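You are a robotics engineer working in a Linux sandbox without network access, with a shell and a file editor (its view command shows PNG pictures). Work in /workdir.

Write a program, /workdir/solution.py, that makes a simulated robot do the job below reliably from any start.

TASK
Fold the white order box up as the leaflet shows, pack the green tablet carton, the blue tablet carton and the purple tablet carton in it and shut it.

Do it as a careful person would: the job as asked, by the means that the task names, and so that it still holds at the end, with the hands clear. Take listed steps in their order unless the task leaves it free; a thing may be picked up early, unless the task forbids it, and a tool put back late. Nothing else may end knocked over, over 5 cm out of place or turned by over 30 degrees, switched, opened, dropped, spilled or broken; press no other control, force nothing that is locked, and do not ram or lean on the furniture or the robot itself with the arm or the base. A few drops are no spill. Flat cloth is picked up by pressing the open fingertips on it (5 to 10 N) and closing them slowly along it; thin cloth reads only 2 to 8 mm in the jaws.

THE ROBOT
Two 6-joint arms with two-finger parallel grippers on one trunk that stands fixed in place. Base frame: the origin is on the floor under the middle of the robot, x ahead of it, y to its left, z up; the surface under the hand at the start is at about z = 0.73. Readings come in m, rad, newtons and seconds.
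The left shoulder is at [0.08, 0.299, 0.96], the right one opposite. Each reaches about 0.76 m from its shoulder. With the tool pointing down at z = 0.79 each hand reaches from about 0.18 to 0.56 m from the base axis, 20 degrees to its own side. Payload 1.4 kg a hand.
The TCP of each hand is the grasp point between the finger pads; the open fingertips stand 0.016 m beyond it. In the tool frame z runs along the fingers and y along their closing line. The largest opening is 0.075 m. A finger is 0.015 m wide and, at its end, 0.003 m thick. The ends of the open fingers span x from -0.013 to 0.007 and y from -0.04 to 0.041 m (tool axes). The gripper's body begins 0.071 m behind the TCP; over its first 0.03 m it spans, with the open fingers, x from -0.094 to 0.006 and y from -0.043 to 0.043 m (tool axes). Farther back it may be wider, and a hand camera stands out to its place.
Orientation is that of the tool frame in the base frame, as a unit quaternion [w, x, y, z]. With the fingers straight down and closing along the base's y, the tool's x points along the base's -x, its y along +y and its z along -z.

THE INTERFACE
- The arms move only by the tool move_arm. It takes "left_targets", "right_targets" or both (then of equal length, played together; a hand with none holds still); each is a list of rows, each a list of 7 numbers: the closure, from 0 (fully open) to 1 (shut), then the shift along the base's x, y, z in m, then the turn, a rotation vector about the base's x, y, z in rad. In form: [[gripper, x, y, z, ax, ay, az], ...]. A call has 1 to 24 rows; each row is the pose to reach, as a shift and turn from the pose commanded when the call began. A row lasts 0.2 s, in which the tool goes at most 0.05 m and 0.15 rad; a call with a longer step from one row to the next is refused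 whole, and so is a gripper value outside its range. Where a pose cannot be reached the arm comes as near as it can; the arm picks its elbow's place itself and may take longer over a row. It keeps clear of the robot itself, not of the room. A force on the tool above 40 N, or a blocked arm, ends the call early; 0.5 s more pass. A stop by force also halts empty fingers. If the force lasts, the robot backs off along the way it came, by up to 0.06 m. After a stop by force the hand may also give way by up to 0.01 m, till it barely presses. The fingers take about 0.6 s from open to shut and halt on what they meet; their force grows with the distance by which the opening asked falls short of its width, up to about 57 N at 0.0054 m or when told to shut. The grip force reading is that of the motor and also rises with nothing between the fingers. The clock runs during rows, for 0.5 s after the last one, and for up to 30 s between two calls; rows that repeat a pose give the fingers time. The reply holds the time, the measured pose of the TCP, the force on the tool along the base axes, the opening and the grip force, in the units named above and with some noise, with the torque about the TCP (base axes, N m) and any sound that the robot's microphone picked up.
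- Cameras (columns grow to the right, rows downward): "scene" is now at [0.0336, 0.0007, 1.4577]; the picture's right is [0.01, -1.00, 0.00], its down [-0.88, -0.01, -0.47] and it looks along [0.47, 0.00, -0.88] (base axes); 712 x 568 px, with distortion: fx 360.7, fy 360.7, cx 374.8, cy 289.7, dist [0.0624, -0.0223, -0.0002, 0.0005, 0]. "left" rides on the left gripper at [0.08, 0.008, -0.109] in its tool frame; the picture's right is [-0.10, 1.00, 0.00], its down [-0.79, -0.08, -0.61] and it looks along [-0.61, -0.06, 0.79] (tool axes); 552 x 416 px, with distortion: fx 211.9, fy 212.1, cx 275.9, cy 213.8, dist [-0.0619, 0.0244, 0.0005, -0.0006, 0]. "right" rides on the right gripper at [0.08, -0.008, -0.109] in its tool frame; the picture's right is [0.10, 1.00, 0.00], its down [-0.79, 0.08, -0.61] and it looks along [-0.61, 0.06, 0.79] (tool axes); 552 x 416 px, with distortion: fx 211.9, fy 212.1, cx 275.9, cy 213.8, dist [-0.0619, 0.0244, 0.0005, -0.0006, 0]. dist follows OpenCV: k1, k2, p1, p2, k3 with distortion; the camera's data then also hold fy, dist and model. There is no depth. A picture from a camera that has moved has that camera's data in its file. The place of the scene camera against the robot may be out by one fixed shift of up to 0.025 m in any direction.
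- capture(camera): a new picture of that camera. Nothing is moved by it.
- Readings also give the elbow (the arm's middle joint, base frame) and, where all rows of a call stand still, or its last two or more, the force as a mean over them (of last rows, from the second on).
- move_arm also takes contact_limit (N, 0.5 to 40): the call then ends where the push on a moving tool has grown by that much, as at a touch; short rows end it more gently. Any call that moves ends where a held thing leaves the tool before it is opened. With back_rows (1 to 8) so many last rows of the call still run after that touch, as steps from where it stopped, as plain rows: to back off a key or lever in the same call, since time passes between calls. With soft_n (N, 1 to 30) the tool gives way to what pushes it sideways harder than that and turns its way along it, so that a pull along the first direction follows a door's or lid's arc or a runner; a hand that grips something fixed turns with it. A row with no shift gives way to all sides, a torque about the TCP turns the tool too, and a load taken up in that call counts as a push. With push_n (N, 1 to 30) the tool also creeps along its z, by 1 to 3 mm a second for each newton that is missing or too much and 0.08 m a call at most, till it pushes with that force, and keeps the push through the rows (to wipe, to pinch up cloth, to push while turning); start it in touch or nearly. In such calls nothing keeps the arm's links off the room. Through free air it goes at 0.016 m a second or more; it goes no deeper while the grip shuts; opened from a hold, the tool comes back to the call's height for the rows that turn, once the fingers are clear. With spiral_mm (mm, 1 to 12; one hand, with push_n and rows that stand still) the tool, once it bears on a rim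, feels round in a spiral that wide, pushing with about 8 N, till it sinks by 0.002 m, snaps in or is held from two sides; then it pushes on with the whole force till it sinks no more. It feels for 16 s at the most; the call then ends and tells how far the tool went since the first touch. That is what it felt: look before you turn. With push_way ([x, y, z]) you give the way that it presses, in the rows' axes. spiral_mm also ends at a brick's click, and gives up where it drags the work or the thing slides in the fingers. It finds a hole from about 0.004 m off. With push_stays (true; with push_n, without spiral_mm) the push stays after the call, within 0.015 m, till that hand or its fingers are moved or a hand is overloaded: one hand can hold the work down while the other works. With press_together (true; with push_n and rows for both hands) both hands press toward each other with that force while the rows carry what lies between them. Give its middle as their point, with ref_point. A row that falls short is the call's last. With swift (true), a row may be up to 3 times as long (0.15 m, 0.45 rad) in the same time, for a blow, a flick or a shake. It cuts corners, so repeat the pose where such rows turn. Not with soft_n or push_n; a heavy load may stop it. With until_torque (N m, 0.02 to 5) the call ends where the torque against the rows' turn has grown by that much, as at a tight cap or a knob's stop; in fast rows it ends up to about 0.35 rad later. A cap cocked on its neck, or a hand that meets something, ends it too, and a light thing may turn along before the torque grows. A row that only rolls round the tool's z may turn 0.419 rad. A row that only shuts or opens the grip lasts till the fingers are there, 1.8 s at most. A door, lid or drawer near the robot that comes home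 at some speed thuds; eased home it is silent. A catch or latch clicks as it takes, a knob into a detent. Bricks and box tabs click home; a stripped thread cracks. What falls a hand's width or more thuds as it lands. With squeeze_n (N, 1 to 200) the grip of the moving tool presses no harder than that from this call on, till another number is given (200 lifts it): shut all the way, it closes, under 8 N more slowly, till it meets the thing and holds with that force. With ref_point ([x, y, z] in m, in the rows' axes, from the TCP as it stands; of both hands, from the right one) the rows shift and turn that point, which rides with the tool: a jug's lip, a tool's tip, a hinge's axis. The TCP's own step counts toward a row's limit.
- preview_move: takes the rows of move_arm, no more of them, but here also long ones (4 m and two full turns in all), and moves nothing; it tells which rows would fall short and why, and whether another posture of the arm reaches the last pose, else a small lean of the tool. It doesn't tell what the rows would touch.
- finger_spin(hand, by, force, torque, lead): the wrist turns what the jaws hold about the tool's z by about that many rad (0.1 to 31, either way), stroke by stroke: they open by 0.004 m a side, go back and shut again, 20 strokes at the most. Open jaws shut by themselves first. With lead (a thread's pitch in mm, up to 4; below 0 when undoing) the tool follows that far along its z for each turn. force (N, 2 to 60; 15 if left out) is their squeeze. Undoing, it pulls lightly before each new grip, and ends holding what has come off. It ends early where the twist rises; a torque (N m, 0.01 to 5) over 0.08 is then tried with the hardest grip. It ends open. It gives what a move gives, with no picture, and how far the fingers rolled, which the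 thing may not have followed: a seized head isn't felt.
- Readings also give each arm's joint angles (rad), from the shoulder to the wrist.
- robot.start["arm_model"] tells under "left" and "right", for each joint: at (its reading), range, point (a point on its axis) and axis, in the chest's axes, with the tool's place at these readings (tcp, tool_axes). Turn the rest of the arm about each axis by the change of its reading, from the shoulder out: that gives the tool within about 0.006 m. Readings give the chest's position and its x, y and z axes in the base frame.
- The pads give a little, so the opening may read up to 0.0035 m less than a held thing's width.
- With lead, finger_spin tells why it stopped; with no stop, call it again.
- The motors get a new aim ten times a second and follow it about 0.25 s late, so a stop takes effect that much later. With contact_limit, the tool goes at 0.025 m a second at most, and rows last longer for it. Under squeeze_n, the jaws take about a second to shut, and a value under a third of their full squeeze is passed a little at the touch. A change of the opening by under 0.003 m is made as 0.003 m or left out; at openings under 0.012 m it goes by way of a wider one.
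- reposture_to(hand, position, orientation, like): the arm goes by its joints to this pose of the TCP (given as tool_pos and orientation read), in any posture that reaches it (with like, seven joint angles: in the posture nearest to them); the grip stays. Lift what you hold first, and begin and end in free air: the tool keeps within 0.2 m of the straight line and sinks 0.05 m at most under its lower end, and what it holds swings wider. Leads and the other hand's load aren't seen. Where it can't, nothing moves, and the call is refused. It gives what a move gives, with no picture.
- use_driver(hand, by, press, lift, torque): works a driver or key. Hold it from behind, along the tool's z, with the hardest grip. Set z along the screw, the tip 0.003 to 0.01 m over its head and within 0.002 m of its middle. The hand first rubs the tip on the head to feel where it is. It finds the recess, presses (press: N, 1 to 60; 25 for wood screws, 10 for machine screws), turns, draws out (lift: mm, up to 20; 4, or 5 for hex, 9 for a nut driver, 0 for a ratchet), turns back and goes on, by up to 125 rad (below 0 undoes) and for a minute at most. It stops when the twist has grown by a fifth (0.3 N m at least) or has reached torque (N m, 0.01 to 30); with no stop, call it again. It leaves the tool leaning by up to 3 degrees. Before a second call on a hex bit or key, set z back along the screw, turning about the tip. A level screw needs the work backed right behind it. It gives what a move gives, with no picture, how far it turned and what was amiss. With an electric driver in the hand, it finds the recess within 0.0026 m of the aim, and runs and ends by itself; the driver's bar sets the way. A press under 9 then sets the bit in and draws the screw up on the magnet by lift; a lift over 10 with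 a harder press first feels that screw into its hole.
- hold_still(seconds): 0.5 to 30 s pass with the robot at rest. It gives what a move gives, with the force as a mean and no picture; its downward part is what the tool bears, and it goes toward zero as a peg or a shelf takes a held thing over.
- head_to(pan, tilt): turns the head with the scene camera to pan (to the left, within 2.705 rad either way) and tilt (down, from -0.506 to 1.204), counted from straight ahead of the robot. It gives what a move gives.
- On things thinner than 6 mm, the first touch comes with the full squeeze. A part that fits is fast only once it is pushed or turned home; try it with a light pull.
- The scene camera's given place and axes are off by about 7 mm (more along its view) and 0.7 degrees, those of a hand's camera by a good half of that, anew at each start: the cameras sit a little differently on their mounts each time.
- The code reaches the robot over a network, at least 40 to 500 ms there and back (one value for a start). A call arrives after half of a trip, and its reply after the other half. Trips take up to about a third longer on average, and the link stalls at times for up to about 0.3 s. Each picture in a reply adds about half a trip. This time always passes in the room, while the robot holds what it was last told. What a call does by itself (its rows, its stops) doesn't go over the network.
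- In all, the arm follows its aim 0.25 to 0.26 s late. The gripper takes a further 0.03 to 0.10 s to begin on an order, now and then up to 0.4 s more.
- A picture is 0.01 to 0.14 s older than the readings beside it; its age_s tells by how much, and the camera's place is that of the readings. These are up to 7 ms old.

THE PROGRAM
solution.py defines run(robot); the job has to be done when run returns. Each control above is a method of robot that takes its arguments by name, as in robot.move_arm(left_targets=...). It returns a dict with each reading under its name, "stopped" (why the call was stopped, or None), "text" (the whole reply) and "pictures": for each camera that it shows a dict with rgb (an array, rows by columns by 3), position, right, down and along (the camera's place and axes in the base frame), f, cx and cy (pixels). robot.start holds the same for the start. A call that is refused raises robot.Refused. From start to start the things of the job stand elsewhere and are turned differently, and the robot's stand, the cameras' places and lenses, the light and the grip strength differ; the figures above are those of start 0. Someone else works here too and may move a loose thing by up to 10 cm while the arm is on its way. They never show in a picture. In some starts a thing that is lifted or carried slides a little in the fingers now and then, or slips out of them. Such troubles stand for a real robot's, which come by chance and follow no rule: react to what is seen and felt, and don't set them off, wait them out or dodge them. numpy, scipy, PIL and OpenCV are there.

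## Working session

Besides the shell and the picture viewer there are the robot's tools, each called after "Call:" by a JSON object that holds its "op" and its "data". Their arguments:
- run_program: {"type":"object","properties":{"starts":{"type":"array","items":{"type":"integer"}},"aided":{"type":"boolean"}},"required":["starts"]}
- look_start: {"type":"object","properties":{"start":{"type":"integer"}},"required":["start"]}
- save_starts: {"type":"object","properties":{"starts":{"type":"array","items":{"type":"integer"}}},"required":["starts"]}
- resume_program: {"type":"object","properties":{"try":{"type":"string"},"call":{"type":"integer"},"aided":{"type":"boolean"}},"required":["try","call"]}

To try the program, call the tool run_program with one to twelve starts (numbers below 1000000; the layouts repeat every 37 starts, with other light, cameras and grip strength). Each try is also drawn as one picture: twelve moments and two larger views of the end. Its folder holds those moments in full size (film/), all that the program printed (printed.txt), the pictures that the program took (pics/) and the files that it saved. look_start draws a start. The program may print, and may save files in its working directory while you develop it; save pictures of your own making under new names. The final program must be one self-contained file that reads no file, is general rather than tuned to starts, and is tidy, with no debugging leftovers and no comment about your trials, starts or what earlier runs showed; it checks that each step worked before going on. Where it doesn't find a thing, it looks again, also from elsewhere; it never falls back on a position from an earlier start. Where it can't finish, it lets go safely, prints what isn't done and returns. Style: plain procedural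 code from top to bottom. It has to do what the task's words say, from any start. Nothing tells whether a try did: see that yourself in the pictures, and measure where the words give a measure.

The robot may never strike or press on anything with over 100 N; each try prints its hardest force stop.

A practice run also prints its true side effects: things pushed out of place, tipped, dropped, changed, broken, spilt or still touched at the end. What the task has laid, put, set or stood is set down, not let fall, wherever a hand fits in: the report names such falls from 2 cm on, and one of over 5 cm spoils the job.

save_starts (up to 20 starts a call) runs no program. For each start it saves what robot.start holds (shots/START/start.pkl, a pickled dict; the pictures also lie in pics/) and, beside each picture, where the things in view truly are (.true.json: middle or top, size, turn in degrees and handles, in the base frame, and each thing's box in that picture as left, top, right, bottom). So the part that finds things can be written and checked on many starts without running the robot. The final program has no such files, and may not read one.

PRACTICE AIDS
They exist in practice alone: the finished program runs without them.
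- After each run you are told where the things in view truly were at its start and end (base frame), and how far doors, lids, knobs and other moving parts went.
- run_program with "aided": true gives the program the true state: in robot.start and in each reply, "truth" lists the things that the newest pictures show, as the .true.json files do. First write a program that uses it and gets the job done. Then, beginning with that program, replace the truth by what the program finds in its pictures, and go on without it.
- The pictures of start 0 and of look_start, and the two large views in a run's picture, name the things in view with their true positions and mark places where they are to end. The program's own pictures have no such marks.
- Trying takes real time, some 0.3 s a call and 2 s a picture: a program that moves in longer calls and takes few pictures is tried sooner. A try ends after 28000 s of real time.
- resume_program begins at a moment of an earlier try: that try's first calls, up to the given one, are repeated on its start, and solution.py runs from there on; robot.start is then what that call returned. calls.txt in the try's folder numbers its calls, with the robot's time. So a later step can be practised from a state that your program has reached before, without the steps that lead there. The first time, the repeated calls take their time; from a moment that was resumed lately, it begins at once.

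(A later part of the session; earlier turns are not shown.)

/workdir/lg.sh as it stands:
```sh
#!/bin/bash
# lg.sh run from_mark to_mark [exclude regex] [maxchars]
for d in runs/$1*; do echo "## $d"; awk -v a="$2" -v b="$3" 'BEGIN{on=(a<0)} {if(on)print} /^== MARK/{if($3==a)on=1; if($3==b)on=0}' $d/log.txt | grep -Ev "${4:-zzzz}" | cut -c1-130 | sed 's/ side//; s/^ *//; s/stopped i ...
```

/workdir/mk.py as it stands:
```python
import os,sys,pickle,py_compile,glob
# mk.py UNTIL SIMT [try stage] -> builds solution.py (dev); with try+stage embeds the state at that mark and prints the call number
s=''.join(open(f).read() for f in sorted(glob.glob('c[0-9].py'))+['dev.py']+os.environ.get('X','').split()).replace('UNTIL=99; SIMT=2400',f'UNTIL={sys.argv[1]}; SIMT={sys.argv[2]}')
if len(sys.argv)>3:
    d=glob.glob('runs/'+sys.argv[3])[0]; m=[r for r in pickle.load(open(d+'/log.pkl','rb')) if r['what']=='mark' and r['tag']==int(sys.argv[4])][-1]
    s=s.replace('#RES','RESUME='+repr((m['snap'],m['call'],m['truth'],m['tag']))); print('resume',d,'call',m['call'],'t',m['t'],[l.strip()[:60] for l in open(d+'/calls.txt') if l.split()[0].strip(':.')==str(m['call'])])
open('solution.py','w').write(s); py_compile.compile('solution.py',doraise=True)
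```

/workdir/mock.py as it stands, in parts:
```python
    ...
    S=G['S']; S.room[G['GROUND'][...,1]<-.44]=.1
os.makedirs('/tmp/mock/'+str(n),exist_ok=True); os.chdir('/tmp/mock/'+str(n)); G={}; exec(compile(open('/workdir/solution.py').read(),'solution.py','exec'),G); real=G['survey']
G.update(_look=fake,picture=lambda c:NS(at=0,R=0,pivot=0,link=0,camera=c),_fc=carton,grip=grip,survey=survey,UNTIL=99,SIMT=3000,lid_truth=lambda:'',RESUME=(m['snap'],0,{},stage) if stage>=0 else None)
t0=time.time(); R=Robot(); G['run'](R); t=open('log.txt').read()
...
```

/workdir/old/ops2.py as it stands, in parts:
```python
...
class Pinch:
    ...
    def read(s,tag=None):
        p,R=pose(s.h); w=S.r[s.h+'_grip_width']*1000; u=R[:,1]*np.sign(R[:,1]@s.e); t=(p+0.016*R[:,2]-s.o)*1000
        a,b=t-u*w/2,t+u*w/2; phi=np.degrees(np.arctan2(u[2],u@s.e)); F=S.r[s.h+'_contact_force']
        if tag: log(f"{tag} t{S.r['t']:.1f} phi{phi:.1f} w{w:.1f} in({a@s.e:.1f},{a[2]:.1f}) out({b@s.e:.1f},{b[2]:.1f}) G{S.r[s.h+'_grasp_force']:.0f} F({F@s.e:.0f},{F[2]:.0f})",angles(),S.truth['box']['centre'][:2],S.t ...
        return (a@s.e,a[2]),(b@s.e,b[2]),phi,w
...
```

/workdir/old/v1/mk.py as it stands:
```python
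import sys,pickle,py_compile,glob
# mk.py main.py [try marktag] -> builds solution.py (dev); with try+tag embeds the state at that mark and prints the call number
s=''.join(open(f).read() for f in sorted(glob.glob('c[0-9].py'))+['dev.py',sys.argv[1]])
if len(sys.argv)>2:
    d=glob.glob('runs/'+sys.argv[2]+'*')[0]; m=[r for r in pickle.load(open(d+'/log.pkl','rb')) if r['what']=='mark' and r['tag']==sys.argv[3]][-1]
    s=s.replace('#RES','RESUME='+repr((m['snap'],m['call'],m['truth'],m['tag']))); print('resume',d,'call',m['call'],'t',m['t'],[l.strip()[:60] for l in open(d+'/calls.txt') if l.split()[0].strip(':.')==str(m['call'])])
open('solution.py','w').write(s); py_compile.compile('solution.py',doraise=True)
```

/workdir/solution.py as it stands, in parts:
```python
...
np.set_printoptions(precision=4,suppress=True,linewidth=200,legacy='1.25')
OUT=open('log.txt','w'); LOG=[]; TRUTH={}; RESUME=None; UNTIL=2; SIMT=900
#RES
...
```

```bash
cd /workdir && X=x1.py python3 mk.py 2 900 && python3 - <<'E'
s=open('/workdir/mock.py').read()
s=s.replace("exec(compile(open('/workdir/solution.py').read(),","exec(compile(open('/workdir/solution.py').read().replace(\"b=TRUTH['box']['centre'][:2].copy(); \",'').replace(\"round(np.linalg.norm(TRUTH['box']['centre'][:2]-b)*1000)\",'0'),").replace('SIMT=3000','SIMT=900')
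open('/workdir/m_x.py','w').write(s)
E
python3 m_x.py 058_start39 -1 MOCK,Error,RANGE; cat c3.py
```

```text
058_start39 ERR 0 warn 1 legs 515 calls 901 s cpu 5
Error call:1853 < go:231 < travel:885 < approach:949 < experiment:1926 < run:1885 KeyboardInterrupt('time')
# ---------------------------------------------------------------- the cartons in a picture

# The colours of the cartons' bands, the table and the card against the white of a label (logs of red, green and blue).
BANDS = {'green': (-0.78, -0.32, -0.61), 'blue': (-0.8, -0.53, -0.21), 'purple': (-0.4, -0.8, -0.57)}
BEIGE, CARD_WHITE = (-0.28, -0.34, -0.49), (-0.2, -0.2, -0.24)
CARTON_TOP = 0.017


def tone(log_rgb):
    """A colour with most of its brightness taken out."""
    return np.float32(log_rgb - 0.75 * np.mean(log_rgb, -1, keepdims=True))


def carton_pattern(name, ground, window, degrees, slant, step):
    """How the carton shows on the plane of its top (half band, half label, with its sides), and which part counts."""
    pattern, mask = np.array(ground), False
    for depth, colour in ((1, (-0.6, -0.62, -0.66)), (0.5, np.add(BANDS[name], -0.4)), (0, None)):
        x, y = np.moveaxis(((window - depth * slant) @ about(UP, degrees))[..., :2] * 1000, -1, 0)
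        within = np.minimum(36 - abs(x), 20 - abs(y))
        on, band = (np.clip(0.5 + mm / step / 1000, 0, 1)[..., None] for mm in (within, y))
        pattern = (1 - on) * pattern + on * (colour if depth else band * BANDS[name])
        mask = mask | (within > -7 + 4 * depth)
    return tone(pattern), np.float32(mask)


def in_box_frame(place):
    """A place (x, y, turn) as seen from the box, in mm and degrees."""
    return np.r_[(place[:2] - S.mean[:2]) @ about(UP, S.mean[2])[:2, :2] * 1000, wrap(place[2] - S.mean[2])]


def over_box(place):
    x, y, _ = in_box_frame(place)
    return abs(x) < 90 and -100 < y < 200


def match_carton(view, name, centre, reach, turns, step):
    """How well, and where near the centre (x, y, turn), the picture shows the carton."""
    top = ground_grid(centre, reach + 0.06, step) + CARTON_TOP * UP
    image = sample(tone(np.log(view.rgb)), project(view, top))
    window = ground_grid((0, 0), 0.06, step)
    edge = len(window) // 2
    slant = np.clip((view.at - np.r_[centre[:2], 0]) / (view.at[2] - TABLE), -1.3, 1.3) * CARTON_TOP
    ground = CARD_WHITE if reach < 0.05 and over_box(centre) else BEIGE
    best = (-1, centre)
    for degrees in centre[2] + np.array(turns):
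        pattern, mask = carton_pattern(name, ground, window, degrees, slant, step)
        pattern = (pattern - pattern[mask > 0].mean(0)) * mask[..., None]
        sums = cv2.filter2D(image, -1, mask)
        spread = cv2.filter2D(dot(image, image), -1, mask) - dot(sums, sums) / mask.sum()
        scores = 2 * cv2.matchTemplate(image, pattern, cv2.TM_CCORR) / (spread[edge:-edge, edge:-edge] + np.square(pattern).sum())
        i, j = np.unravel_index(scores.argmax(), scores.shape)
        if scores[i, j] > best[0]:
            best = (scores[i, j], np.r_[top[i + edge, j + edge, :2], degrees])
    return best


def band_shows(view, name, place):
    """Whether a band of the carton's colour lies at the place, with its label beside it and an end either way."""
    patch = ground_grid((0, 0), 0.004, 0.002).reshape(-1, 3) + (CARTON_TOP - TABLE) * UP
    band, *round_it = (np.log(sample(view.rgb, project(view, on_box(place, x, y, 0) + patch * [long, 1, 1] @ about(UP, place[2]).T))).mean(0)
                       for x, y, long in ((0, 10, 7), (0, -10, 7), (52, 10, 1), (-52, 10, 1)))
    hue, contrast = BANDS[name] - np.mean(BANDS[name]), band - round_it
    hue, contrast = hue / np.linalg.norm(hue), contrast - contrast.mean(1, keepdims=True)
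    return (contrast @ hue).min() > 0.1 and contrast[0] @ hue > 0.85 * np.linalg.norm(contrast[0])


def find_carton(view, name, place, reach, swing=180):
    """The carton's place (x, y, turn) within a reach and a swing of the given one, or None."""
    least = 0.65 if reach > 0.05 else 0.5
    for reach, swing, degrees, step in ((reach, swing, 15, 0.004), (0.024, swing, 10, 0.003), (0.005, 7, 2, 0.001)):
        score, place = match_carton(view, name, place, reach, range(-swing, swing + 1, degrees), step)
    S.quality = score  #dev
    return place if score > least and band_shows(view, name, place) else None


# ---------------------------------------------------------------- the table and what stands on it

CELL = 0.01
GROUND = ground_grid((0.35, 0), 0.75, CELL)
HEIGHTS = np.arange(30) * CELL
TALLEST = 0.145                   # how tall a thing is taken to be if no table shows behind it


def cell_of(points):
    return (points[..., :2] - GROUND[0, 0, :2]) / CELL


def look_up(field, points):
    """The value of a map of the table (or of the room over it) at the points."""
    cells = np.concatenate([cell_of(points), (points[..., 2:3] - TABLE) / CELL][:field.ndim - 1], -1)
    return ndimage.map_coordinates(field, np.moveaxis(cells, -1, 0), order=1, mode='nearest')


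def hull(cells):
    return cv2.fillConvexPoly(np.zeros(cells.shape, np.uint8), cv2.convexHull(np.argwhere(cells.T)), 1) > 0


def grown(cells, by):
    return ndimage.distance_transform_edt(~cells) <= by / CELL


def covered_by(outlines):
    cells = np.zeros(GROUND.shape[:2], np.uint8)
    for corners in outlines:
        cv2.fillPoly(cells, [np.int32(cell_of(corners)[:, ::-1] * 16)], 1, shift=4)
    return cells > 0


def carton_corners(place):
    return np.array([on_box(place, x, y, 0) for x, y in ((36, 20), (-36, 20), (-36, -20), (36, -20))])


def survey(view):
    """From a scene picture: how far each place is from the table's edge, and from what may stand on the table."""
    known = grown(covered_by(panel_corners(S.mean[BOX])), 0.015)
    for place in S.cartons.values():
        known |= grown(covered_by([carton_corners(place)]), 0.02)
    uv = project(view, GROUND)
    colour = sample(np.log(cv2.blur(view.rgb, (3, 3))), uv)
    warm = colour[..., 0] - colour[..., 2]
    near = grown(known, 0.05) & ~known
    off = colour - np.median(colour[near & (warm > np.percentile(warm[near], 85) - 0.06)], 0)
    lighter, tinted = off.mean(-1), np.linalg.norm(off - off.mean(-1, keepdims=True), axis=-1)
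    seamless = cv2.morphologyEx(view.light, cv2.MORPH_CLOSE, np.ones((5, 5)))
    rough = sample(cv2.morphologyEx(seamless, cv2.MORPH_GRADIENT, np.ones((5, 5))), uv)
    beige = visible(view, GROUND) & (tinted < 0.055) & (abs(lighter + 0.15) < 0.6)
    parts = ndimage.label(ndimage.binary_opening(beige & (rough < 0.15) | known, np.ones((3, 3))))[0]
    table = np.isin(parts, parts[known & (parts > 0)]) & ~known
    table = ndimage.binary_closing(table | known & hull(table & near), np.ones((2, 2)))
    foot = view.at * [1, 1, 0]
    along_rays = np.array([look_up(np.float32(table), foot + (GROUND - foot) * share) > 0.5 for share in np.arange(0.5, 1, 0.02)])
    things = ndimage.binary_opening(~table & ~known & hull(table) & along_rays.any(0), np.ones((2, 2)))
    hidden = np.array([look_up(np.float32(table | known), foot + (GROUND - foot) / (1 - z / (view.at[2] - TABLE))) < 0.5 for z in HEIGHTS])
    solid = np.moveaxis(things & np.logical_and.accumulate(hidden), 0, -1) & (HEIGHTS < TALLEST)
    solid[..., :4] |= ndimage.binary_opening(~table & ~known & ((lighter > 0.03) | (tinted > 0.3)) & (GROUND[..., 0] > 0.25), np.ones((3, 3)))[..., None]
    S.room = np.float32(ndimage.distance_transform_edt(~solid) - 0.5) * CELL
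    S.footing = np.float32(ndimage.distance_transform_edt(table) - ndimage.distance_transform_edt(~table)) * CELL - CELL / 2
    S.dbg = table, solid.sum(-1)  #dev


def carton_distance(points):
    """How far the points are from the nearest carton that lies on the table."""
    distance = np.full(points.shape[:-1], 1.0)
    for place in S.cartons.values():
        beyond = abs((points - on_box(place, 0, 0, 0)) @ about(UP, place[2])) - [0.036, 0.02, CARTON_TOP]
        distance = np.minimum(distance, np.linalg.norm(np.maximum(beyond, 0), axis=-1) + np.minimum(beyond[..., :2].max(-1), 0))
    return distance
```

Call:
{"op": "run_program", "data": {"starts": [3,5,6,7], "aided": true}}

```text
start 3: the program ran to its end; ended at 212 s after 99 calls; force stops 0; side effects: none; picture: runs/061_start3/film.png
truly, at the start (base frame, m): white order box middle [0.362, 0.041, 0.731], turned -92.0 degrees; green tablet carton middle [0.297, 0.239, 0.738], turned -75.0 degrees; white order box inside top [0.364, 0.041, 0.733], turned -92.0 degrees; blue tablet carton middle [0.568, 0.216, 0.738], turned -68.0 degrees; purple tablet carton middle [0.476, -0.179, 0.738], turned -165.0 degrees; white order box left side middle [0.366, 0.148, 0.731], turned to 0.0 degrees (shut 90.0, open 0.0); white order box left front ear middle [0.287, 0.151, 0.731], turned to -0.0 degrees (shut 90.0, open 0.0); white order box left back ear middle [0.443, 0.145, 0.731], turned to 0.0 degrees (shut 90.0, open 0.0); white order box right front ear middle [0.28, -0.063, 0.731], turned to -0.0 degrees (shut 90.0, open 0.0); white order box right side middle [0.359, -0.066, 0.731], turned to 0.0 degrees (shut 90.0, open 0.0); white order box wall top middle [0.261, 0.045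, 0.731], turned to -0.0 degrees (shut 90.0, open 0.0); white order box front wall middle [0.285, 0.044, 0.731], turned to -0.0 degrees (shut 90.0, open 0.0); white order box inner wall middle [0.238, 0.045, 0.731], turned to -0.0 degrees (shut 90.0, open 0.0); white order box left lid wing middle [0.517, 0.132, 0.731], turned to 0.0 degrees (shut 90.0, open 0.0); white order box right back ear middle [0.435, -0.068, 0.731], turned to 0.0 degrees (shut 90.0, open 0.0); white order box back wall middle [0.44, 0.038, 0.731], turned to -0.0 degrees (shut 90.0, open 0.0)
truly, at the end (base frame, m): white order box middle [0.348, -0.06, 0.731], turned -96.0 degrees; green tablet carton middle [0.299, -0.354, 0.738], turned -121.0 degrees; white order box inside top [0.35, -0.06, 0.733], turned -96.0 degrees; blue tablet carton middle [0.568, 0.216, 0.738], turned -68.0 degrees; purple tablet carton middle [0.283, -0.447, 0.738], turned -121.0 degrees; white order box left side middle [0.36, 0.046, 0.733], turned to 3.4 degrees (shut 90.0, open 0.0); white order box left front ear middle [0.282, 0.055, 0.733], turned to 0.0 degrees (shut 90.0, open 0.0); white order box left back ear middle [0.436, 0.037, 0.733], turned to 0.2 degrees (shut 90.0, open 0.0); white order box front wall middle [0.272, -0.052, 0.732], turned to 0.3 degrees (shut 90.0, open 0.0); white order box back wall middle [0.425, -0.069, 0.732], turned to 0.1 degrees (shut 90.0, open 0.0); white order box wall top middle [0.248, -0.049, 0.732], turned to -0.0 degrees (shut 90.0, open 0.0); white order box inner wall middle [0.225, -0.046, 0.732], turned to -0.0 degrees (shut 90.0, open 0.0); white order box left lid wing middle [0.51, 0.019, 0.732], turned to 0.1 degrees (shut 90.0, open 0.0); white order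 box lid middle [0.497, -0.077, 0.732], turned to -0.2 degrees (shut 90.0, open 0.0); white order box right side middle [0.336, -0.167, 0.732], turned to 0.4 degrees (shut 90.0, open 0.0); white order box right front ear middle [0.258, -0.158, 0.732], turned to 0.3 degrees (shut 90.0, open 0.0)
truly, parts that move: white order box left side turns from 90 (shut) to 0 (open) degrees: 0 at the start, 0 to 19 on the way, 3.4 at the end; white order box left front ear turns from 90 (shut) to 0 (open) degrees: -0 at the start, -0 to -0 on the way, 0 at the end; white order box left back ear turns from 90 (shut) to 0 (open) degrees: 0 at the start, 0 to 0.2 on the way, 0.2 at the end; white order box right front ear turns from 90 (shut) to 0 (open) degrees: -0 at the start, -0 to 0.3 on the way, 0.3 at the end; white order box right side turns from 90 (shut) to 0 (open) degrees: 0 at the start, 0 to 0.4 on the way, 0.4 at the end; white order box wall top turns from 90 (shut) to 0 (open) degrees: -0 at the start, -0 to -0 on the way, -0 at the end; white order box front wall turns from 90 (shut) to 0 (open) degrees: -0 at the start, -0 to 0.3 on the way, 0.3 at the end; white order box inner wall turns from 90 (shut) to 0 (open) degrees: -0 at the start, -0 to -0 on the way, -0 at the end

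start 5: the program ran to its end; ended at 177 s after 92 calls; force stops 0; side effects: none; picture: runs/061_start5/film.png
truly, at the start (base frame, m): white order box middle [0.354, 0.06, 0.731], turned -82.0 degrees; green tablet carton middle [0.279, 0.286, 0.738], turned 71.0 degrees; white order box inside top [0.356, 0.06, 0.733], turned -82.0 degrees; blue tablet carton middle [0.449, 0.258, 0.738], turned 170.0 degrees; purple tablet carton middle [0.396, -0.168, 0.738], turned 154.0 degrees; white order box right front ear middle [0.292, -0.057, 0.731], turned to -0.0 degrees (shut 90.0, open 0.0); white order box wall top middle [0.254, 0.045, 0.731], turned to -0.0 degrees (shut 90.0, open 0.0); white order box inner wall middle [0.231, 0.042, 0.731], turned to 0.0 degrees (shut 90.0, open 0.0); white order box front wall middle [0.278, 0.049, 0.731], turned to -0.0 degrees (shut 90.0, open 0.0); white order box right side middle [0.37, -0.046, 0.731], turned to 0.0 degrees (shut 90.0, open 0.0); white order box left side middle [0.339, 0.166, 0.731], turned to 0.0 degrees (shut 90.0, open 0.0); white order box left front ear middle [0.261, 0.154, 0.731], turned to -0.0 degrees (shut 90.0, open 0.0); white order box right back ear middle [0.446, -0.035, 0.731], turned to 0.0 degrees (shut 90.0, open 0.0); white order box left back ear middle [0.415, 0.177, 0.731], turned to 0.0 degrees (shut 90.0, open 0.0); white order box back wall middle [0.431, 0.071, 0.731], turned to -0.0 degrees (shut 90.0, open 0.0); white order box left lid wing middle [0.49, 0.178, 0.731], turned to 0.0 degrees (shut 90.0, open 0.0)
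truly, at the end (base frame, m): white order box middle [0.354, 0.065, 0.731], turned -82.0 degrees; green tablet carton middle [0.28, 0.292, 0.738], turned 90.0 degrees; white order box inside top [0.355, 0.065, 0.733], turned -82.0 degrees; blue tablet carton middle [0.512, 0.309, 0.738], turned 90.0 degrees; purple tablet carton middle [0.249, -0.338, 0.738], turned -91.0 degrees; white order box right side middle [0.369, -0.041, 0.732], turned to 0.1 degrees (shut 90.0, open 0.0); white order box right front ear middle [0.291, -0.052, 0.732], turned to 0.0 degrees (shut 90.0, open 0.0); white order box right back ear middle [0.445, -0.03, 0.732], turned to 0.2 degrees (shut 90.0, open 0.0); white order box front wall middle [0.277, 0.054, 0.732], turned to 0.1 degrees (shut 90.0, open 0.0); white order box back wall middle [0.43, 0.076, 0.732], turned to 0.2 degrees (shut 90.0, open 0.0); white order box wall top middle [0.254, 0.05, 0.732], turned to -0.0 degrees (shut 90.0, open 0.0); white order box right lid wing middle [0.517, -0.009, 0.732], turned to 0.0 degrees (shut 90.0, open 0.0); white order box inner wall middle [0.23, 0.047, 0.732], turned to -0.0 degrees (shut 90.0, open 0.0); white order box lid middle [0.501, 0.086, 0.732], turned to -0.2 degrees (shut 90.0, open 0.0); white order box left side middle [0.338, 0.171, 0.732], turned to 0.0 degrees (shut 90.0, open 0.0); white order box left front ear middle [0.26, 0.16, 0.732], turned to 0.1 degrees (shut 90.0, open 0.0)
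truly, parts that move: white order box right front ear turns from 90 (shut) to 0 (open) degrees: -0 at the start, -0 to -0 on the way, 0 at the end; white order box wall top turns from 90 (shut) to 0 (open) degrees: -0 at the start, -0 to -0 on the way, -0 at the end; white order box inner wall turns from 90 (shut) to 0 (open) degrees: 0 at the start, 0 to 0 on the way, -0 at the end; white order box front wall turns from 90 (shut) to 0 (open) degrees: -0 at the start, -0 to 0.1 on the way, 0.1 at the end; white order box right side turns from 90 (shut) to 0 (open) degrees: 0 at the start, 0 to 0.1 on the way, 0.1 at the end; white order box left side turns from 90 (shut) to 0 (open) degrees: 0 at the start, 0 to 0 on the way, 0 at the end; white order box left front ear turns from 90 (shut) to 0 (open) degrees: -0 at the start, -0 to 0.1 on the way, 0.1 at the end; white order box right back ear turns from 90 (shut) to 0 (open) degrees: 0 at the start, 0 to 0.2 on the way, 0.2 at the end

start 6: the program ran to its end; ended at 221 s after 100 calls; force stops 0; side effects: none; picture: runs/061_start6/film.png
truly, at the start (base frame, m): white order box middle [0.363, 0.019, 0.731], turned -96.0 degrees; green tablet carton middle [0.338, 0.226, 0.738], turned 70.0 degrees; white order box inside top [0.364, 0.019, 0.733], turned -96.0 degrees; blue tablet carton middle [0.451, 0.222, 0.738], turned -106.0 degrees; purple tablet carton middle [0.403, -0.184, 0.738], turned 39.0 degrees; white order box right side middle [0.352, -0.088, 0.731], turned to 0.0 degrees (shut 90.0, open 0.0); white order box right front ear middle [0.274, -0.08, 0.731], turned to -0.0 degrees (shut 90.0, open 0.0); white order box right back ear middle [0.429, -0.095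, 0.731], turned to 0.0 degrees (shut 90.0, open 0.0); white order box front wall middle [0.286, 0.026, 0.731], turned to -0.0 degrees (shut 90.0, open 0.0); white order box left front ear middle [0.295, 0.133, 0.731], turned to -0.0 degrees (shut 90.0, open 0.0); white order box wall top middle [0.262, 0.029, 0.731], turned to -0.0 degrees (shut 90.0, open 0.0); white order box inner wall middle [0.239, 0.031, 0.731], turned to 0.0 degrees (shut 90.0, open 0.0); white order box left side middle [0.373, 0.125, 0.731], turned to 0.0 degrees (shut 90.0, open 0.0); white order box back wall middle [0.44, 0.011, 0.731], turned to -0.0 degrees (shut 90.0, open 0.0); white order box right lid wing middle [0.504, -0.092, 0.731], turned to 0.0 degrees (shut 90.0, open 0.0); grooved post middle [0.393, -0.374, 0.794], turned -90.0 degrees
truly, at the end (base frame, m): white order box middle [0.347, 0.063, 0.731], turned -94.0 degrees; green tablet carton middle [0.523, 0.282, 0.738], turned -90.0 degrees; white order box inside top [0.349, 0.063, 0.733], turned -94.0 degrees; blue tablet carton middle [0.45, 0.284, 0.738], turned -90.0 degrees; purple tablet carton middle [0.272, -0.342, 0.738], turned 89.0 degrees; white order box right side middle [0.34, -0.044, 0.733], turned to 4.1 degrees (shut 90.0, open 0.0); white order box right back ear middle [0.417, -0.049, 0.733], turned to 0.2 degrees (shut 90.0, open 0.0); white order box right front ear middle [0.262, -0.039, 0.733], turned to -0.0 degrees (shut 90.0, open 0.0); white order box front wall middle [0.27, 0.068, 0.732], turned to 0.1 degrees (shut 90.0, open 0.0); white order box back wall middle [0.424, 0.058, 0.732], turned to 0.1 degrees (shut 90.0, open 0.0); white order box wall top middle [0.246, 0.069, 0.732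], turned to 0.0 degrees (shut 90.0, open 0.0); white order box right lid wing middle [0.492, -0.044, 0.732], turned to 0.0 degrees (shut 90.0, open 0.0); white order box inner wall middle [0.223, 0.071, 0.732], turned to -0.0 degrees (shut 90.0, open 0.0); white order box lid middle [0.496, 0.053, 0.732], turned to -0.1 degrees (shut 90.0, open 0.0); white order box left side middle [0.354, 0.17, 0.732], turned to 0.1 degrees (shut 90.0, open 0.0); white order box left back ear middle [0.43, 0.164, 0.732], turned to 0.1 degrees (shut 90.0, open 0.0)
truly, parts that move: white order box right side turns from 90 (shut) to 0 (open) degrees: 0 at the start, 0 to 20.4 on the way, 4.1 at the end; white order box right front ear turns from 90 (shut) to 0 (open) degrees: -0 at the start, -0 to -0 on the way, -0 at the end; white order box right back ear turns from 90 (shut) to 0 (open) degrees: 0 at the start, 0 to 0.2 on the way, 0.2 at the end; white order box front wall turns from 90 (shut) to 0 (open) degrees: -0 at the start, -0 to 0.1 on the way, 0.1 at the end; white order box left front ear turns from 90 (shut) to 0 (open) degrees: -0 at the start, -0 to -0 on the way, -0 at the end; white order box wall top turns from 90 (shut) to 0 (open) degrees: -0 at the start, -0 to -0 on the way, 0 at the end; white order box inner wall turns from 90 (shut) to 0 (open) degrees: 0 at the start, 0 to 0 on the way, -0 at the end; white order box left side turns from 90 (shut) to 0 (open) degrees: 0 at the start, 0 to 0.1 on the way, 0.1 at the end

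start 7: the program ran to its end; ended at 259 s after 141 calls; force stops 0; side effects: none; picture: runs/061_start7/film.png
truly, at the start (base frame, m): white order box middle [0.4, -0.059, 0.731], turned -88.0 degrees; green tablet carton middle [0.267, 0.171, 0.738], turned 113.0 degrees; white order box inside top [0.401, -0.059, 0.733], turned -88.0 degrees; blue tablet carton middle [0.428, 0.13, 0.738], turned 142.0 degrees; purple tablet carton middle [0.371, -0.259, 0.738], turned 173.0 degrees; white order box right front ear middle [0.324, -0.168, 0.731], turned to -0.0 degrees (shut 90.0, open 0.0); white order box right side middle [0.403, -0.166, 0.731], turned to -0.0 degrees (shut 90.0, open 0.0); white order box front wall middle [0.323, -0.061, 0.731], turned to -0.0 degrees (shut 90.0, open 0.0); white order box right back ear middle [0.48, -0.163, 0.731], turned to 0.0 degrees (shut 90.0, open 0.0); white order box wall top middle [0.299, -0.062, 0.731], turned to -0.0 degrees (shut 90.0, open 0.0); white order box inner wall middle [0.275, -0.063, 0.731], turned to -0.0 degrees (shut 90.0, open 0.0); white order box back wall middle [0.477, -0.056, 0.731], turned to -0.0 degrees (shut 90.0, open 0.0); white order box right lid wing middle [0.554, -0.151, 0.731], turned to 0.0 degrees (shut 90.0, open 0.0); white order box left front ear middle [0.318, 0.045, 0.732], turned to -0.0 degrees (shut 90.0, open 0.0); white order box left side middle [0.396, 0.048, 0.731], turned to -0.0 degrees (shut 90.0, open 0.0); white order box lid middle [0.549, -0.054, 0.732], turned to 0.0 degrees (shut 90.0, open 0.0)
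truly, at the end (base frame, m): white order box middle [0.367, -0.113, 0.731], turned -89.0 degrees; white order box inside top [0.369, -0.113, 0.733], turned -89.0 degrees; blue tablet carton middle [0.277, -0.482, 0.738], turned -121.0 degrees; purple tablet carton middle [0.263, -0.571, 0.738], turned 89.0 degrees; white order box left side middle [0.366, -0.006, 0.732], turned to 0.2 degrees (shut 90.0, open 0.0); white order box left back ear middle [0.443, -0.005, 0.732], turned to 0.5 degrees (shut 90.0, open 0.0); white order box left front ear middle [0.287, -0.007, 0.732], turned to 0.6 degrees (shut 90.0, open 0.0); white order box back wall middle [0.445, -0.112, 0.732], turned to 0.0 degrees (shut 90.0, open 0.0); white order box front wall middle [0.29, -0.114, 0.732], turned to 0.3 degrees (shut 90.0, open 0.0); white order box left lid wing middle [0.518, -0.014, 0.732], turned to 0.0 degrees (shut 90.0, open 0.0); white order box wall top middle [0.266, -0.114, 0.732], turned to -0.1 degrees (shut 90.0, open 0.0); white order box inner wall middle [0.243, -0.115, 0.732], turned to 0.1 degrees (shut 90.0, open 0.0); white order box lid middle [0.517, -0.111, 0.732], turned to -0.0 degrees (shut 90.0, open 0.0); white order box right side middle [0.369, -0.22, 0.732], turned to 0.4 degrees (shut 90.0, open 0.0); white order box right back ear middle [0.445, -0.219, 0.732], turned to 0.3 degrees (shut 90.0, open 0.0); white order box right front ear middle [0.29, -0.221, 0.732], turned to 0.3 degrees (shut 90.0, open 0.0)
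truly, parts that move: white order box right front ear turns from 90 (shut) to 0 (open) degrees: -0 at the start, -0 to 0.3 on the way, 0.3 at the end; white order box right side turns from 90 (shut) to 0 (open) degrees: -0 at the start, -0 to 0.4 on the way, 0.4 at the end; white order box front wall turns from 90 (shut) to 0 (open) degrees: -0 at the start, -0.1 to 0.4 on the way, 0.3 at the end; white order box right back ear turns from 90 (shut) to 0 (open) degrees: 0 at the start, 0 to 0.3 on the way, 0.3 at the end; white order box wall top turns from 90 (shut) to 0 (open) degrees: -0 at the start, -0.1 to 0.2 on the way, -0.1 at the end; white order box inner wall turns from 90 (shut) to 0 (open) degrees: -0 at the start, -0 to 0.1 on the way, 0.1 at the end; white order box back wall turns from 90 (shut) to 0 (open) degrees: -0 at the start, -0 to 0.2 on the way, 0 at the end; white order box right lid wing turns from 90 (shut) to 0 (open) degrees: 0 at the start, 0 to 0 on the way, -0 at the end
```

```bash
cd /workdir && ./lg.sh 061 -1 9 '^ *look' 1500; for d in runs/061*; do tail -3 $d/log.txt | cut -c1-300; done
```

```text
## runs/061_start3
== MARK 0 call 19 t 52 [0.36 0.04 -92.03]|park green 0.21 [left] {left: 0.23, right: 0.37}|to left [0.31 0.02 300 ]|carton green q82 [0 1 -2 0]|grip 38.5|carry at 24|carton green q79 [4 -1 0 3]|park green 0.06 [left, right] {left: 0.23, right: 0.37}|to right [0.3 -0.36 240 ]|carton green q79 [-1 6 1 3]|grip 38.5|carry at 24|carton green q83 [-3 -7 0 0]|park blue 0.27 [] {left: 0.27, right: 0.37}|park purple 0.19 [right] {left: 0.23, right: 0.37}|to right [0.28 -0.45 240 ]|carton purple q79 [-3 -3 0 0]|grip 38.5|carry at 164|carton purple q81 [-5 -8 0 0]|== MARK 1 call 78 t 168 [0.36 0.04 -92.03]|plan Rs=0 39 [0.34 -0.08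 -92.03] legs 1|leg right None None [0.34 -0.08 -92.03]|way (right, left, 1) 0.21|Error experiment:1931 < run:1885 TypeError("unsupported operand type(s) for -: list and list")|END 210.7 Ls3|
## runs/061_start5
== MARK 0 call 19 t 51 [0.36 0.06 -81.47]|park green 0.24 [left] {left: 0.28, right: 0.34}|to left [0.28 0.29 90 ]|carton green q79 [-4 -8 0 0]|grip 38.7|carry at 24|carton green q77 [-3 -10 -1 0]|park blue 0.22 [left] {left: 0.29, right: 0.34}|to left [0.52 0.3 90 ]|carton blue q84 [2 -7 -1 0]|grip 38.5|carry at 24|carton blue q85 [1 -7 -1 0]|park purple 0.17 [right] {left: 0.26, right: 0.34}|to right [0.25 -0.34 270 ]|carton purple q82 [-1 -3 0 0]|grip 38.5|carry at 134|carton purple q82 [0 -4 2 0]|== MARK 1 call 77 t 148 [0.36 0.06 -81.47]|way (left, right, -1) 0.19|Error experiment:1931 < run:1885 TypeError("unsupported operand type(s) for -: list and list")|END 176.6|
## runs/061_start6
== MARK 0 call 19 t 55 [0.36 0.02 -95.11]|park green 0.21 [left] {left: 0.31, right: 0.37}|to left [0.52 0.29 270 ]|carton green q82 [-5 1 1 0]|grip 38.7|carry at 36|carton green q83 [-3 3 -1 0]|park blue 0.22 [left] {left: 0.28, right: 0.37}|to left [0.45 0.29 270 ]|carton blue q86 [-2 1 1 0]|grip 38.6|carry at 36|carton blue q87 [-3 3 -1 0]|park purple 0.19 [right] {left: 0.28, right: 0.37}|to right [0.27 -0.34 90 ]|carton purple q79 [-5 -7 0 0]|grip 38.7|carry at 24|carton purple q83 [-5 -7 0 0]|== MARK 1 call 76 t 165 [0.36 0.02 -95.11]|plan Rs=0 35 [0.34 0.08 -95.11] legs 1|leg right None None [0.34 0.08 -95.11]|way (left, left, 1) 0.24|Error experiment:1931 < run:1885 TypeError("unsupported operand type(s) for -: list and list")|END 220.1 Rs4|
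## runs/061_start7
== MARK 0 call 19 t 46 [0.4 -0.06 -87.7 ]|park green 0.21 [left] {left: 0.23, right: 0.37}|to left [0.3 0 90 ]|carton green q83 [-2 2 1 0]|grip 38.9|carry at 24|carton green q79 [0 -3 0 3]|park green 0.09 [left, right] {left: 0.23, right: 0.37}|to right [0.27 -0.4 270 ]|carton green q77 [-2 4 1 3]|grip 38.9|carry at 74|carton green q83 [-9 -11 0 0]|park blue 0.13 [left] {left: 0.23, right: 0.37}|to left [0.3 0 90 ]|carton blue q85 [-1 3 -1 0]|grip 38.9|carry at 24|carton blue q83 [1 -1 1 3]|park blue 0.09 [left, right] {left: 0.23, right: 0.37}|to right [0.27 -0.49 240 ]|carton blue q82 [-2 4 0 3]|grip 38.9|carry at 136|carton blue q85 [-10 -11 0 0]|park purple 0.2 [right] {left: 0.23, right: 0.37}|to right [0.25 -0.58 90 ]|carton purple q81 [-4 -5 1 0]|grip 38.9|carry at 156|carton purple q84 [-14 -12 2 0]|== MARK 1 call 121 t 225 [0.4 -0.06 -87.7 ]|plan Rs=0 36 [0.36 -0.1 -87.7 ] legs 1|leg right None None [0.36 -0.1 -87.7 ]|way (right, right, -1) 0.24|Error experiment:1931 < run:1885 TypeError("unsupported operand type(s) for -: list and list")|END 258.7|
  look 99 r q0.89 [-2. -0.  0.] 
Error experiment:1931 < run:1885 TypeError("unsupported operand type(s) for -: 'list' and 'list'")
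END 210.7 Ls3
  look 92 l q0.85 [ 9. -7.  0.] 
Error experiment:1931 < run:1885 TypeError("unsupported operand type(s) for -: 'list' and 'list'")
END 176.6 
  look 100 l q0.88 [-7. -2.  1.] 
Error experiment:1931 < run:1885 TypeError("unsupported operand type(s) for -: 'list' and 'list'")
END 220.1 Rs4
  look 141 r q0.95 [-3.  1.  1.] 
Error experiment:1931 < run:1885 TypeError("unsupported operand type(s) for -: 'list' and 'list'")
END 258.7 
```

```bash
cd /workdir && sed -i "s/b=TRUTH\['box'\]\['centre'\]\[:2\].copy(); /b=np.array(TRUTH['box']['centre'][:2]); /" x1.py && grep -n "b=np.array" x1.py | cut -c1-120 && X=x1.py python3 mk.py 2 1000
```

```text
42:                b=np.array(TRUTH['box']['centre'][:2]); r=test_pinch(hand,name,facing,P)
```

Call:
{"op": "run_program", "data": {"starts": [12,13,14,15], "aided": true}}

```text
start 12: the program ran to its end; ended at 896 s after 586 calls; force stops 2, the hardest at 40 N; side effects: none; picture: runs/062_start12/film.png
truly, at the start (base frame, m): white order box middle [0.389, 0.05, 0.731], turned -115.0 degrees; green tablet carton middle [0.354, 0.259, 0.738], turned 77.0 degrees; white order box inside top [0.39, 0.049, 0.733], turned -115.0 degrees; blue tablet carton middle [0.561, 0.239, 0.738], turned 109.0 degrees; purple tablet carton middle [0.525, -0.199, 0.738], turned -86.0 degrees; white order box right side middle [0.343, -0.047, 0.731], turned to 0.0 degrees (shut 90.0, open 0.0); white order box right front ear middle [0.272, -0.013, 0.731], turned to -0.0 degrees (shut 90.0, open 0.0); white order box right back ear middle [0.412, -0.079, 0.731], turned to 0.0 degrees (shut 90.0, open 0.0); white order box front wall middle [0.319, 0.083, 0.731], turned to -0.0 degrees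 (shut 90.0, open 0.0); white order box right lid wing middle [0.485, -0.102, 0.731], turned to 0.0 degrees (shut 90.0, open 0.0); white order box back wall middle [0.459, 0.017, 0.731], turned to -0.0 degrees (shut 90.0, open 0.0); white order box wall top middle [0.297, 0.093, 0.731], turned to -0.0 degrees (shut 90.0, open 0.0); white order box inner wall middle [0.276, 0.103, 0.731], turned to -0.0 degrees (shut 90.0, open 0.0); white order box left front ear middle [0.363, 0.18, 0.731], turned to -0.0 degrees (shut 90.0, open 0.0); white order box lid middle [0.524, -0.014, 0.731], turned to -0.0 degrees (shut 90.0, open 0.0); white order box left side middle [0.435, 0.147, 0.731], turned to 0.0 degrees (shut 90.0, open 0.0)
truly, at the end (base frame, m): white order box middle [0.414, -0.064, 0.731], turned -112.0 degrees; green tablet carton middle [0.302, -0.365, 0.738], turned 60.0 degrees; white order box inside top [0.416, -0.065, 0.733], turned -112.0 degrees; blue tablet carton middle [0.561, 0.239, 0.738], turned 109.0 degrees; purple tablet carton middle [0.299, -0.459, 0.738], turned 90.0 degrees; white order box back wall middle [0.486, -0.094, 0.732], turned to 0.0 degrees (shut 90.0, open 0.0); white order box right side middle [0.373, -0.163, 0.734], turned to 6.7 degrees (shut 90.0, open 0.0); white order box front wall middle [0.343, -0.035, 0.732], turned to 0.0 degrees (shut 90.0, open 0.0); white order box left side middle [0.455, 0.035, 0.734], turned to 6.0 degrees (shut 90.0, open 0.0); white order box right back ear middle [0.444, -0.192, 0.734], turned to -0.3 degrees (shut 90.0, open 0.0); white order box left back ear middle [0.526, 0.005, 0.734], turned to 0.1 degrees (shut 90.0, open 0.0); white order box lid middle [0.552, -0.121, 0.732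], turned to -0.0 degrees (shut 90.0, open 0.0); white order box wall top middle [0.321, -0.026, 0.732], turned to 1.0 degrees (shut 90.0, open 0.0); white order box right lid wing middle [0.518, -0.211, 0.733], turned to 6.3 degrees (shut 90.0, open 0.0); white order box right front ear middle [0.301, -0.133, 0.734], turned to 0.1 degrees (shut 90.0, open 0.0); white order box left lid wing middle [0.591, -0.032, 0.733], turned to 5.5 degrees (shut 90.0, open 0.0)
truly, parts that move: white order box right side turns from 90 (shut) to 0 (open) degrees: 0 at the start, 0 to 25.7 on the way, 6.7 at the end; white order box right front ear turns from 90 (shut) to 0 (open) degrees: -0 at the start, -0 to 0.6 on the way, 0.1 at the end; white order box right back ear turns from 90 (shut) to 0 (open) degrees: 0 at the start, -0.6 to 1.2 on the way, -0.3 at the end; white order box front wall turns from 90 (shut) to 0 (open) degrees: -0 at the start, -0.3 to 0.7 on the way, 0 at the end; white order box right lid wing turns from 90 (shut) to 0 (open) degrees: 0 at the start, 0 to 26.5 on the way, 6.3 at the end; white order box back wall turns from 90 (shut) to 0 (open) degrees: -0 at the start, -0.3 to 0.3 on the way, 0 at the end; white order box wall top turns from 90 (shut) to 0 (open) degrees: -0 at the start, -0.1 to 10.5 on the way, 1 at the end; white order box inner wall turns from 90 (shut) to 0 (open) degrees: -0 at the start, -0.4 to 10.3 on the way, -0.1 at the end

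start 13: the program ran to its end; ended at 1002 s after 670 calls; force stops 0; side effects: none; picture: runs/062_start13/film.png
truly, at the start (base frame, m): white order box middle [0.382, 0.03, 0.731], turned 170.0 degrees; green tablet carton middle [0.351, 0.243, 0.738], turned 105.0 degrees; white order box inside top [0.381, 0.028, 0.733], turned 170.0 degrees; blue tablet carton middle [0.487, 0.234, 0.738], turned -141.0 degrees; purple tablet carton middle [0.524, -0.239, 0.738], turned -83.0 degrees; white order box lid middle [0.356, -0.117, 0.731], turned to -0.0 degrees (shut 90.0, open 0.0); white order box inner wall middle [0.403, 0.152, 0.731], turned to 0.0 degrees (shut 90.0, open 0.0); white order box right lid wing middle [0.26, -0.103, 0.731], turned to 0.0 degrees (shut 90.0, open 0.0); white order box wall top middle [0.399, 0.129, 0.731], turned to -0.0 degrees (shut 90.0, open 0.0); white order box front wall middle [0.395, 0.106, 0.731], turned to -0.0 degrees (shut 90.0, open 0.0); white order box lid flap middle [0.344, -0.184, 0.731], turned to 0.0 degrees (shut 90.0, open 0.0); white order box right front ear middle [0.29, 0.126, 0.731], turned to -0.0 degrees (shut 90.0, open 0.0); white order box back wall middle [0.368, -0.046, 0.731], turned to -0.0 degrees (shut 90.0, open 0.0); white order box right back ear middle [0.263, -0.027, 0.731], turned to 0.0 degrees (shut 90.0, open 0.0); white order box left lid wing middle [0.451, -0.136, 0.731], turned to 0.0 degrees (shut 90.0, open 0.0); white order box right side middle [0.276, 0.048, 0.731], turned to 0.0 degrees (shut 90.0, open 0.0)
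truly, at the end (base frame, m): white order box middle [0.376, 0.018, 0.732], turned 169.0 degrees; green tablet carton middle [0.282, -0.363, 0.738], turned 88.0 degrees; white order box inside top [0.375, 0.016, 0.733], turned 169.0 degrees; blue tablet carton middle [0.259, -0.494, 0.738], turned -91.0 degrees; purple tablet carton middle [0.524, -0.239, 0.738], turned -83.0 degrees; white order box inner wall middle [0.399, 0.14, 0.732], turned to -0.3 degrees (shut 90.0, open 0.0); white order box wall top middle [0.394, 0.117, 0.732], turned to 1.0 degrees (shut 90.0, open 0.0); white order box front wall middle [0.39, 0.094, 0.732], turned to -0.0 degrees (shut 90.0, open 0.0); white order box right front ear middle [0.285, 0.115, 0.734], turned to 0.1 degrees (shut 90.0, open 0.0); white order box left front ear middle [0.495, 0.075, 0.734], turned to 0.1 degrees (shut 90.0, open 0.0); white order box right side middle [0.27, 0.037, 0.734], turned to 5.8 degrees (shut 90.0, open 0.0); white order box left side middle [0.481, -0.002, 0.734], turned to 6.7 degrees (shut 90.0, open 0.0); white order box back wall middle [0.361, -0.058, 0.732], turned to -0.0 degrees (shut 90.0, open 0.0); white order box right back ear middle [0.256, -0.038, 0.734], turned to 0.1 degrees (shut 90.0, open 0.0); white order box left back ear middle [0.466, -0.077, 0.734], turned to 0.3 degrees (shut 90.0, open 0.0); white order box lid middle [0.348, -0.129, 0.731], turned to 0.0 degrees (shut 90.0, open 0.0)
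truly, parts that move: white order box lid turns from 90 (shut) to 0 (open) degrees: -0 at the start, -0.4 to 0.1 on the way, 0 at the end; white order box inner wall turns from 90 (shut) to 0 (open) degrees: 0 at the start, -0.4 to 10 on the way, -0.3 at the end; white order box right lid wing turns from 90 (shut) to 0 (open) degrees: 0 at the start, 0 to 1 on the way, 0.9 at the end; white order box wall top turns from 90 (shut) to 0 (open) degrees: -0 at the start, -0 to 10.6 on the way, 1 at the end; white order box front wall turns from 90 (shut) to 0 (open) degrees: -0 at the start, -0.2 to 0.5 on the way, -0 at the end; white order box lid flap turns from 90 (shut) to 0 (open) degrees: 0 at the start, 0 to 26.1 on the way, 6.8 at the end; white order box right front ear turns from 90 (shut) to 0 (open) degrees: -0 at the start, -0 to 0.3 on the way, 0.1 at the end; white order box back wall turns from 90 (shut) to 0 (open) degrees: -0 at the start, -0.2 to 0.4 on the way, -0 at the end

start 14: the program ran to its end; ended at 368 s after 219 calls; force stops 0; side effects: none; picture: runs/062_start14/film.png
truly, at the start (base frame, m): white order box middle [0.49, 0.014, 0.731], turned -69.0 degrees; green tablet carton middle [0.393, 0.187, 0.738], turned -170.0 degrees; white order box inside top [0.491, 0.015, 0.733], turned -69.0 degrees; blue tablet carton middle [0.58, 0.232, 0.738], turned 163.0 degrees; purple tablet carton middle [0.48, -0.253, 0.738], turned 84.0 degrees; white order box left front ear middle [0.377, 0.085, 0.731], turned to -0.0 degrees (shut 90.0, open 0.0); white order box left side middle [0.451, 0.114, 0.731], turned to 0.0 degrees (shut 90.0, open 0.0); white order box inner wall middle [0.374, -0.031, 0.731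], turned to 0.0 degrees (shut 90.0, open 0.0); white order box left back ear middle [0.522, 0.142, 0.731], turned to 0.0 degrees (shut 90.0, open 0.0); white order box wall top middle [0.395, -0.022, 0.731], turned to -0.0 degrees (shut 90.0, open 0.0); white order box front wall middle [0.418, -0.014, 0.731], turned to -0.0 degrees (shut 90.0, open 0.0); white order box right front ear middle [0.455, -0.114, 0.731], turned to -0.0 degrees (shut 90.0, open 0.0); white order box left lid wing middle [0.596, 0.16, 0.731], turned to 0.0 degrees (shut 90.0, open 0.0); white order box back wall middle [0.562, 0.043, 0.731], turned to -0.0 degrees (shut 90.0, open 0.0); white order box right side middle [0.529, -0.085, 0.731], turned to 0.0 degrees (shut 90.0, open 0.0); white order box lid middle [0.629, 0.069, 0.731], turned to -0.0 degrees (shut 90.0, open 0.0)
truly, at the end (base frame, m): white order box middle [0.336, -0.185, 0.731], turned -78.0 degrees; green tablet carton middle [0.357, -0.381, 0.738], turned -121.0 degrees; white order box inside top [0.338, -0.184, 0.733], turned -78.0 degrees; blue tablet carton middle [0.58, 0.232, 0.738], turned 163.0 degrees; purple tablet carton middle [0.315, -0.454, 0.738], turned -121.0 degrees; white order box back wall middle [0.411, -0.168, 0.732], turned to 0.0 degrees (shut 90.0, open 0.0); white order box right side middle [0.359, -0.289, 0.734], turned to 5.6 degrees (shut 90.0, open 0.0); white order box right back ear middle [0.433, -0.273, 0.734], turned to 0.3 degrees (shut 90.0, open 0.0); white order box lid middle [0.482, -0.153, 0.732], turned to -0.0 degrees (shut 90.0, open 0.0); white order box front wall middle [0.26, -0.201, 0.731], turned to -0.2 degrees (shut 90.0, open 0.0); white order box left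 side middle [0.313, -0.08, 0.734], turned to 6.1 degrees (shut 90.0, open 0.0); white order box left back ear middle [0.388, -0.064, 0.734], turned to 0.4 degrees (shut 90.0, open 0.0); white order box wall top middle [0.237, -0.206, 0.731], turned to -0.0 degrees (shut 90.0, open 0.0); white order box right lid wing middle [0.505, -0.247, 0.732], turned to 0.1 degrees (shut 90.0, open 0.0); white order box right front ear middle [0.282, -0.306, 0.734], turned to 0.4 degrees (shut 90.0, open 0.0); white order box left lid wing middle [0.464, -0.058, 0.732], turned to 0.1 degrees (shut 90.0, open 0.0)
truly, parts that move: white order box left front ear turns from 90 (shut) to 0 (open) degrees: -0 at the start, -0 to -0 on the way, -0 at the end; white order box left side turns from 90 (shut) to 0 (open) degrees: 0 at the start, 0 to 20.6 on the way, 6.1 at the end; white order box inner wall turns from 90 (shut) to 0 (open) degrees: 0 at the start, 0 to 0 on the way, 0 at the end; white order box left back ear turns from 90 (shut) to 0 (open) degrees: 0 at the start, 0 to 0.5 on the way, 0.4 at the end; white order box wall top turns from 90 (shut) to 0 (open) degrees: -0 at the start, -0 to -0 on the way, -0 at the end; white order box front wall turns from 90 (shut) to 0 (open) degrees: -0 at the start, -0.2 to 0.5 on the way, -0.2 at the end; white order box right front ear turns from 90 (shut) to 0 (open) degrees: -0 at the start, -0 to 0.5 on the way, 0.4 at the end; white order box left lid wing turns from 90 (shut) to 0 (open) degrees: 0 at the start, 0 to 0.1 on the way, 0.1 at the end

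start 15: the program ran to its end; ended at 1000 s after 684 calls; force stops 1, the hardest at 40 N; side effects: none; picture: runs/062_start15/film.png
truly, at the start (base frame, m): white order box middle [0.378, -0.134, 0.731], turned -22.0 degrees; green tablet carton middle [0.292, 0.143, 0.738], turned 137.0 degrees; white order box inside top [0.378, -0.132, 0.733], turned -22.0 degrees; blue tablet carton middle [0.591, 0.115, 0.738], turned 101.0 degrees; purple tablet carton middle [0.437, -0.378, 0.738], turned -48.0 degrees; white order box wall top middle [0.34, -0.228, 0.731], turned to -0.0 degrees (shut 90.0, open 0.0); white order box front wall middle [0.349, -0.205, 0.731], turned to -0.0 degrees (shut 90.0, open 0.0); white order box inner wall middle [0.331, -0.249, 0.731], turned to 0.0 degrees (shut 90.0, open 0.0); white order box left lid wing middle [0.344, 0.043, 0.731], turned to 0.0 degrees (shut 90.0, open 0.0); white order box left front ear middle [0.249, -0.167, 0.731], turned to -0.0 degrees (shut 90.0, open 0.0); white order box left back ear middle [0.307, -0.023, 0.731], turned to 0.0 degrees (shut 90.0, open 0.0); white order box right front ear middle [0.448, -0.247, 0.731], turned to -0.0 degrees (shut 90.0, open 0.0); white order box left side middle [0.278, -0.094, 0.731], turned to 0.0 degrees (shut 90.0, open 0.0); white order box lid middle [0.433, 0.005, 0.731], turned to -0.0 degrees (shut 90.0, open 0.0); white order box lid flap middle [0.458, 0.068, 0.731], turned to 0.0 degrees (shut 90.0, open 0.0); white order box right side middle [0.477, -0.173, 0.731], turned to 0.0 degrees (shut 90.0, open 0.0)
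truly, at the end (base frame, m): white order box middle [0.4, -0.137, 0.732], turned -12.0 degrees; green tablet carton middle [0.234, -0.517, 0.738], turned 93.0 degrees; white order box inside top [0.4, -0.136, 0.733], turned -12.0 degrees; blue tablet carton middle [0.591, 0.115, 0.738], turned 101.0 degrees; purple tablet carton middle [0.243, -0.589, 0.738], turned -87.0 degrees; white order box wall top middle [0.38, -0.237, 0.732], turned to 0.8 degrees (shut 90.0, open 0.0); white order box inner wall middle [0.375, -0.26, 0.732], turned to -0.4 degrees (shut 90.0, open 0.0); white order box front wall middle [0.385, -0.213, 0.732], turned to -0.0 degrees (shut 90.0, open 0.0); white order box left front ear middle [0.28, -0.193, 0.734], turned to -0.0 degrees (shut 90.0, open 0.0); white order box right front ear middle [0.489, -0.236, 0.734], turned to -0.0 degrees (shut 90.0, open 0.0); white order box left side middle [0.295, -0.116, 0.734], turned to 7.4 degrees (shut 90.0, open 0.0); white order box right side middle [0.505, -0.159, 0.734], turned to 6.7 degrees (shut 90.0, open 0.0); white order box back wall middle [0.415, -0.062, 0.732], turned to 0.0 degrees (shut 90.0, open 0.0); white order box left back ear middle [0.311, -0.041, 0.734], turned to 0.1 degrees (shut 90.0, open 0.0); white order box right back ear middle [0.52, -0.084, 0.734], turned to 0.0 degrees (shut 90.0, open 0.0); grooved post middle [0.393, -0.475, 0.794], turned -90.0 degrees
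truly, parts that move: white order box wall top turns from 90 (shut) to 0 (open) degrees: -0 at the start, -0 to 11.1 on the way, 0.8 at the end; white order box front wall turns from 90 (shut) to 0 (open) degrees: -0 at the start, -0.2 to 0.5 on the way, -0 at the end; white order box inner wall turns from 90 (shut) to 0 (open) degrees: 0 at the start, -0.4 to 10.4 on the way, -0.4 at the end; white order box left lid wing turns from 90 (shut) to 0 (open) degrees: 0 at the start, 0 to 26.5 on the way, 7.5 at the end; white order box left front ear turns from 90 (shut) to 0 (open) degrees: -0 at the start, -0 to 0.1 on the way, -0 at the end; white order box left back ear turns from 90 (shut) to 0 (open) degrees: 0 at the start, 0 to 0.3 on the way, 0.1 at the end; white order box right front ear turns from 90 (shut) to 0 (open) degrees: -0 at the start, -0 to 0.6 on the way, -0 at the end; white order box left side turns from 90 (shut) to 0 (open) degrees: 0 at the start, 0 to 27.1 on the way, 7.4 at the end
```

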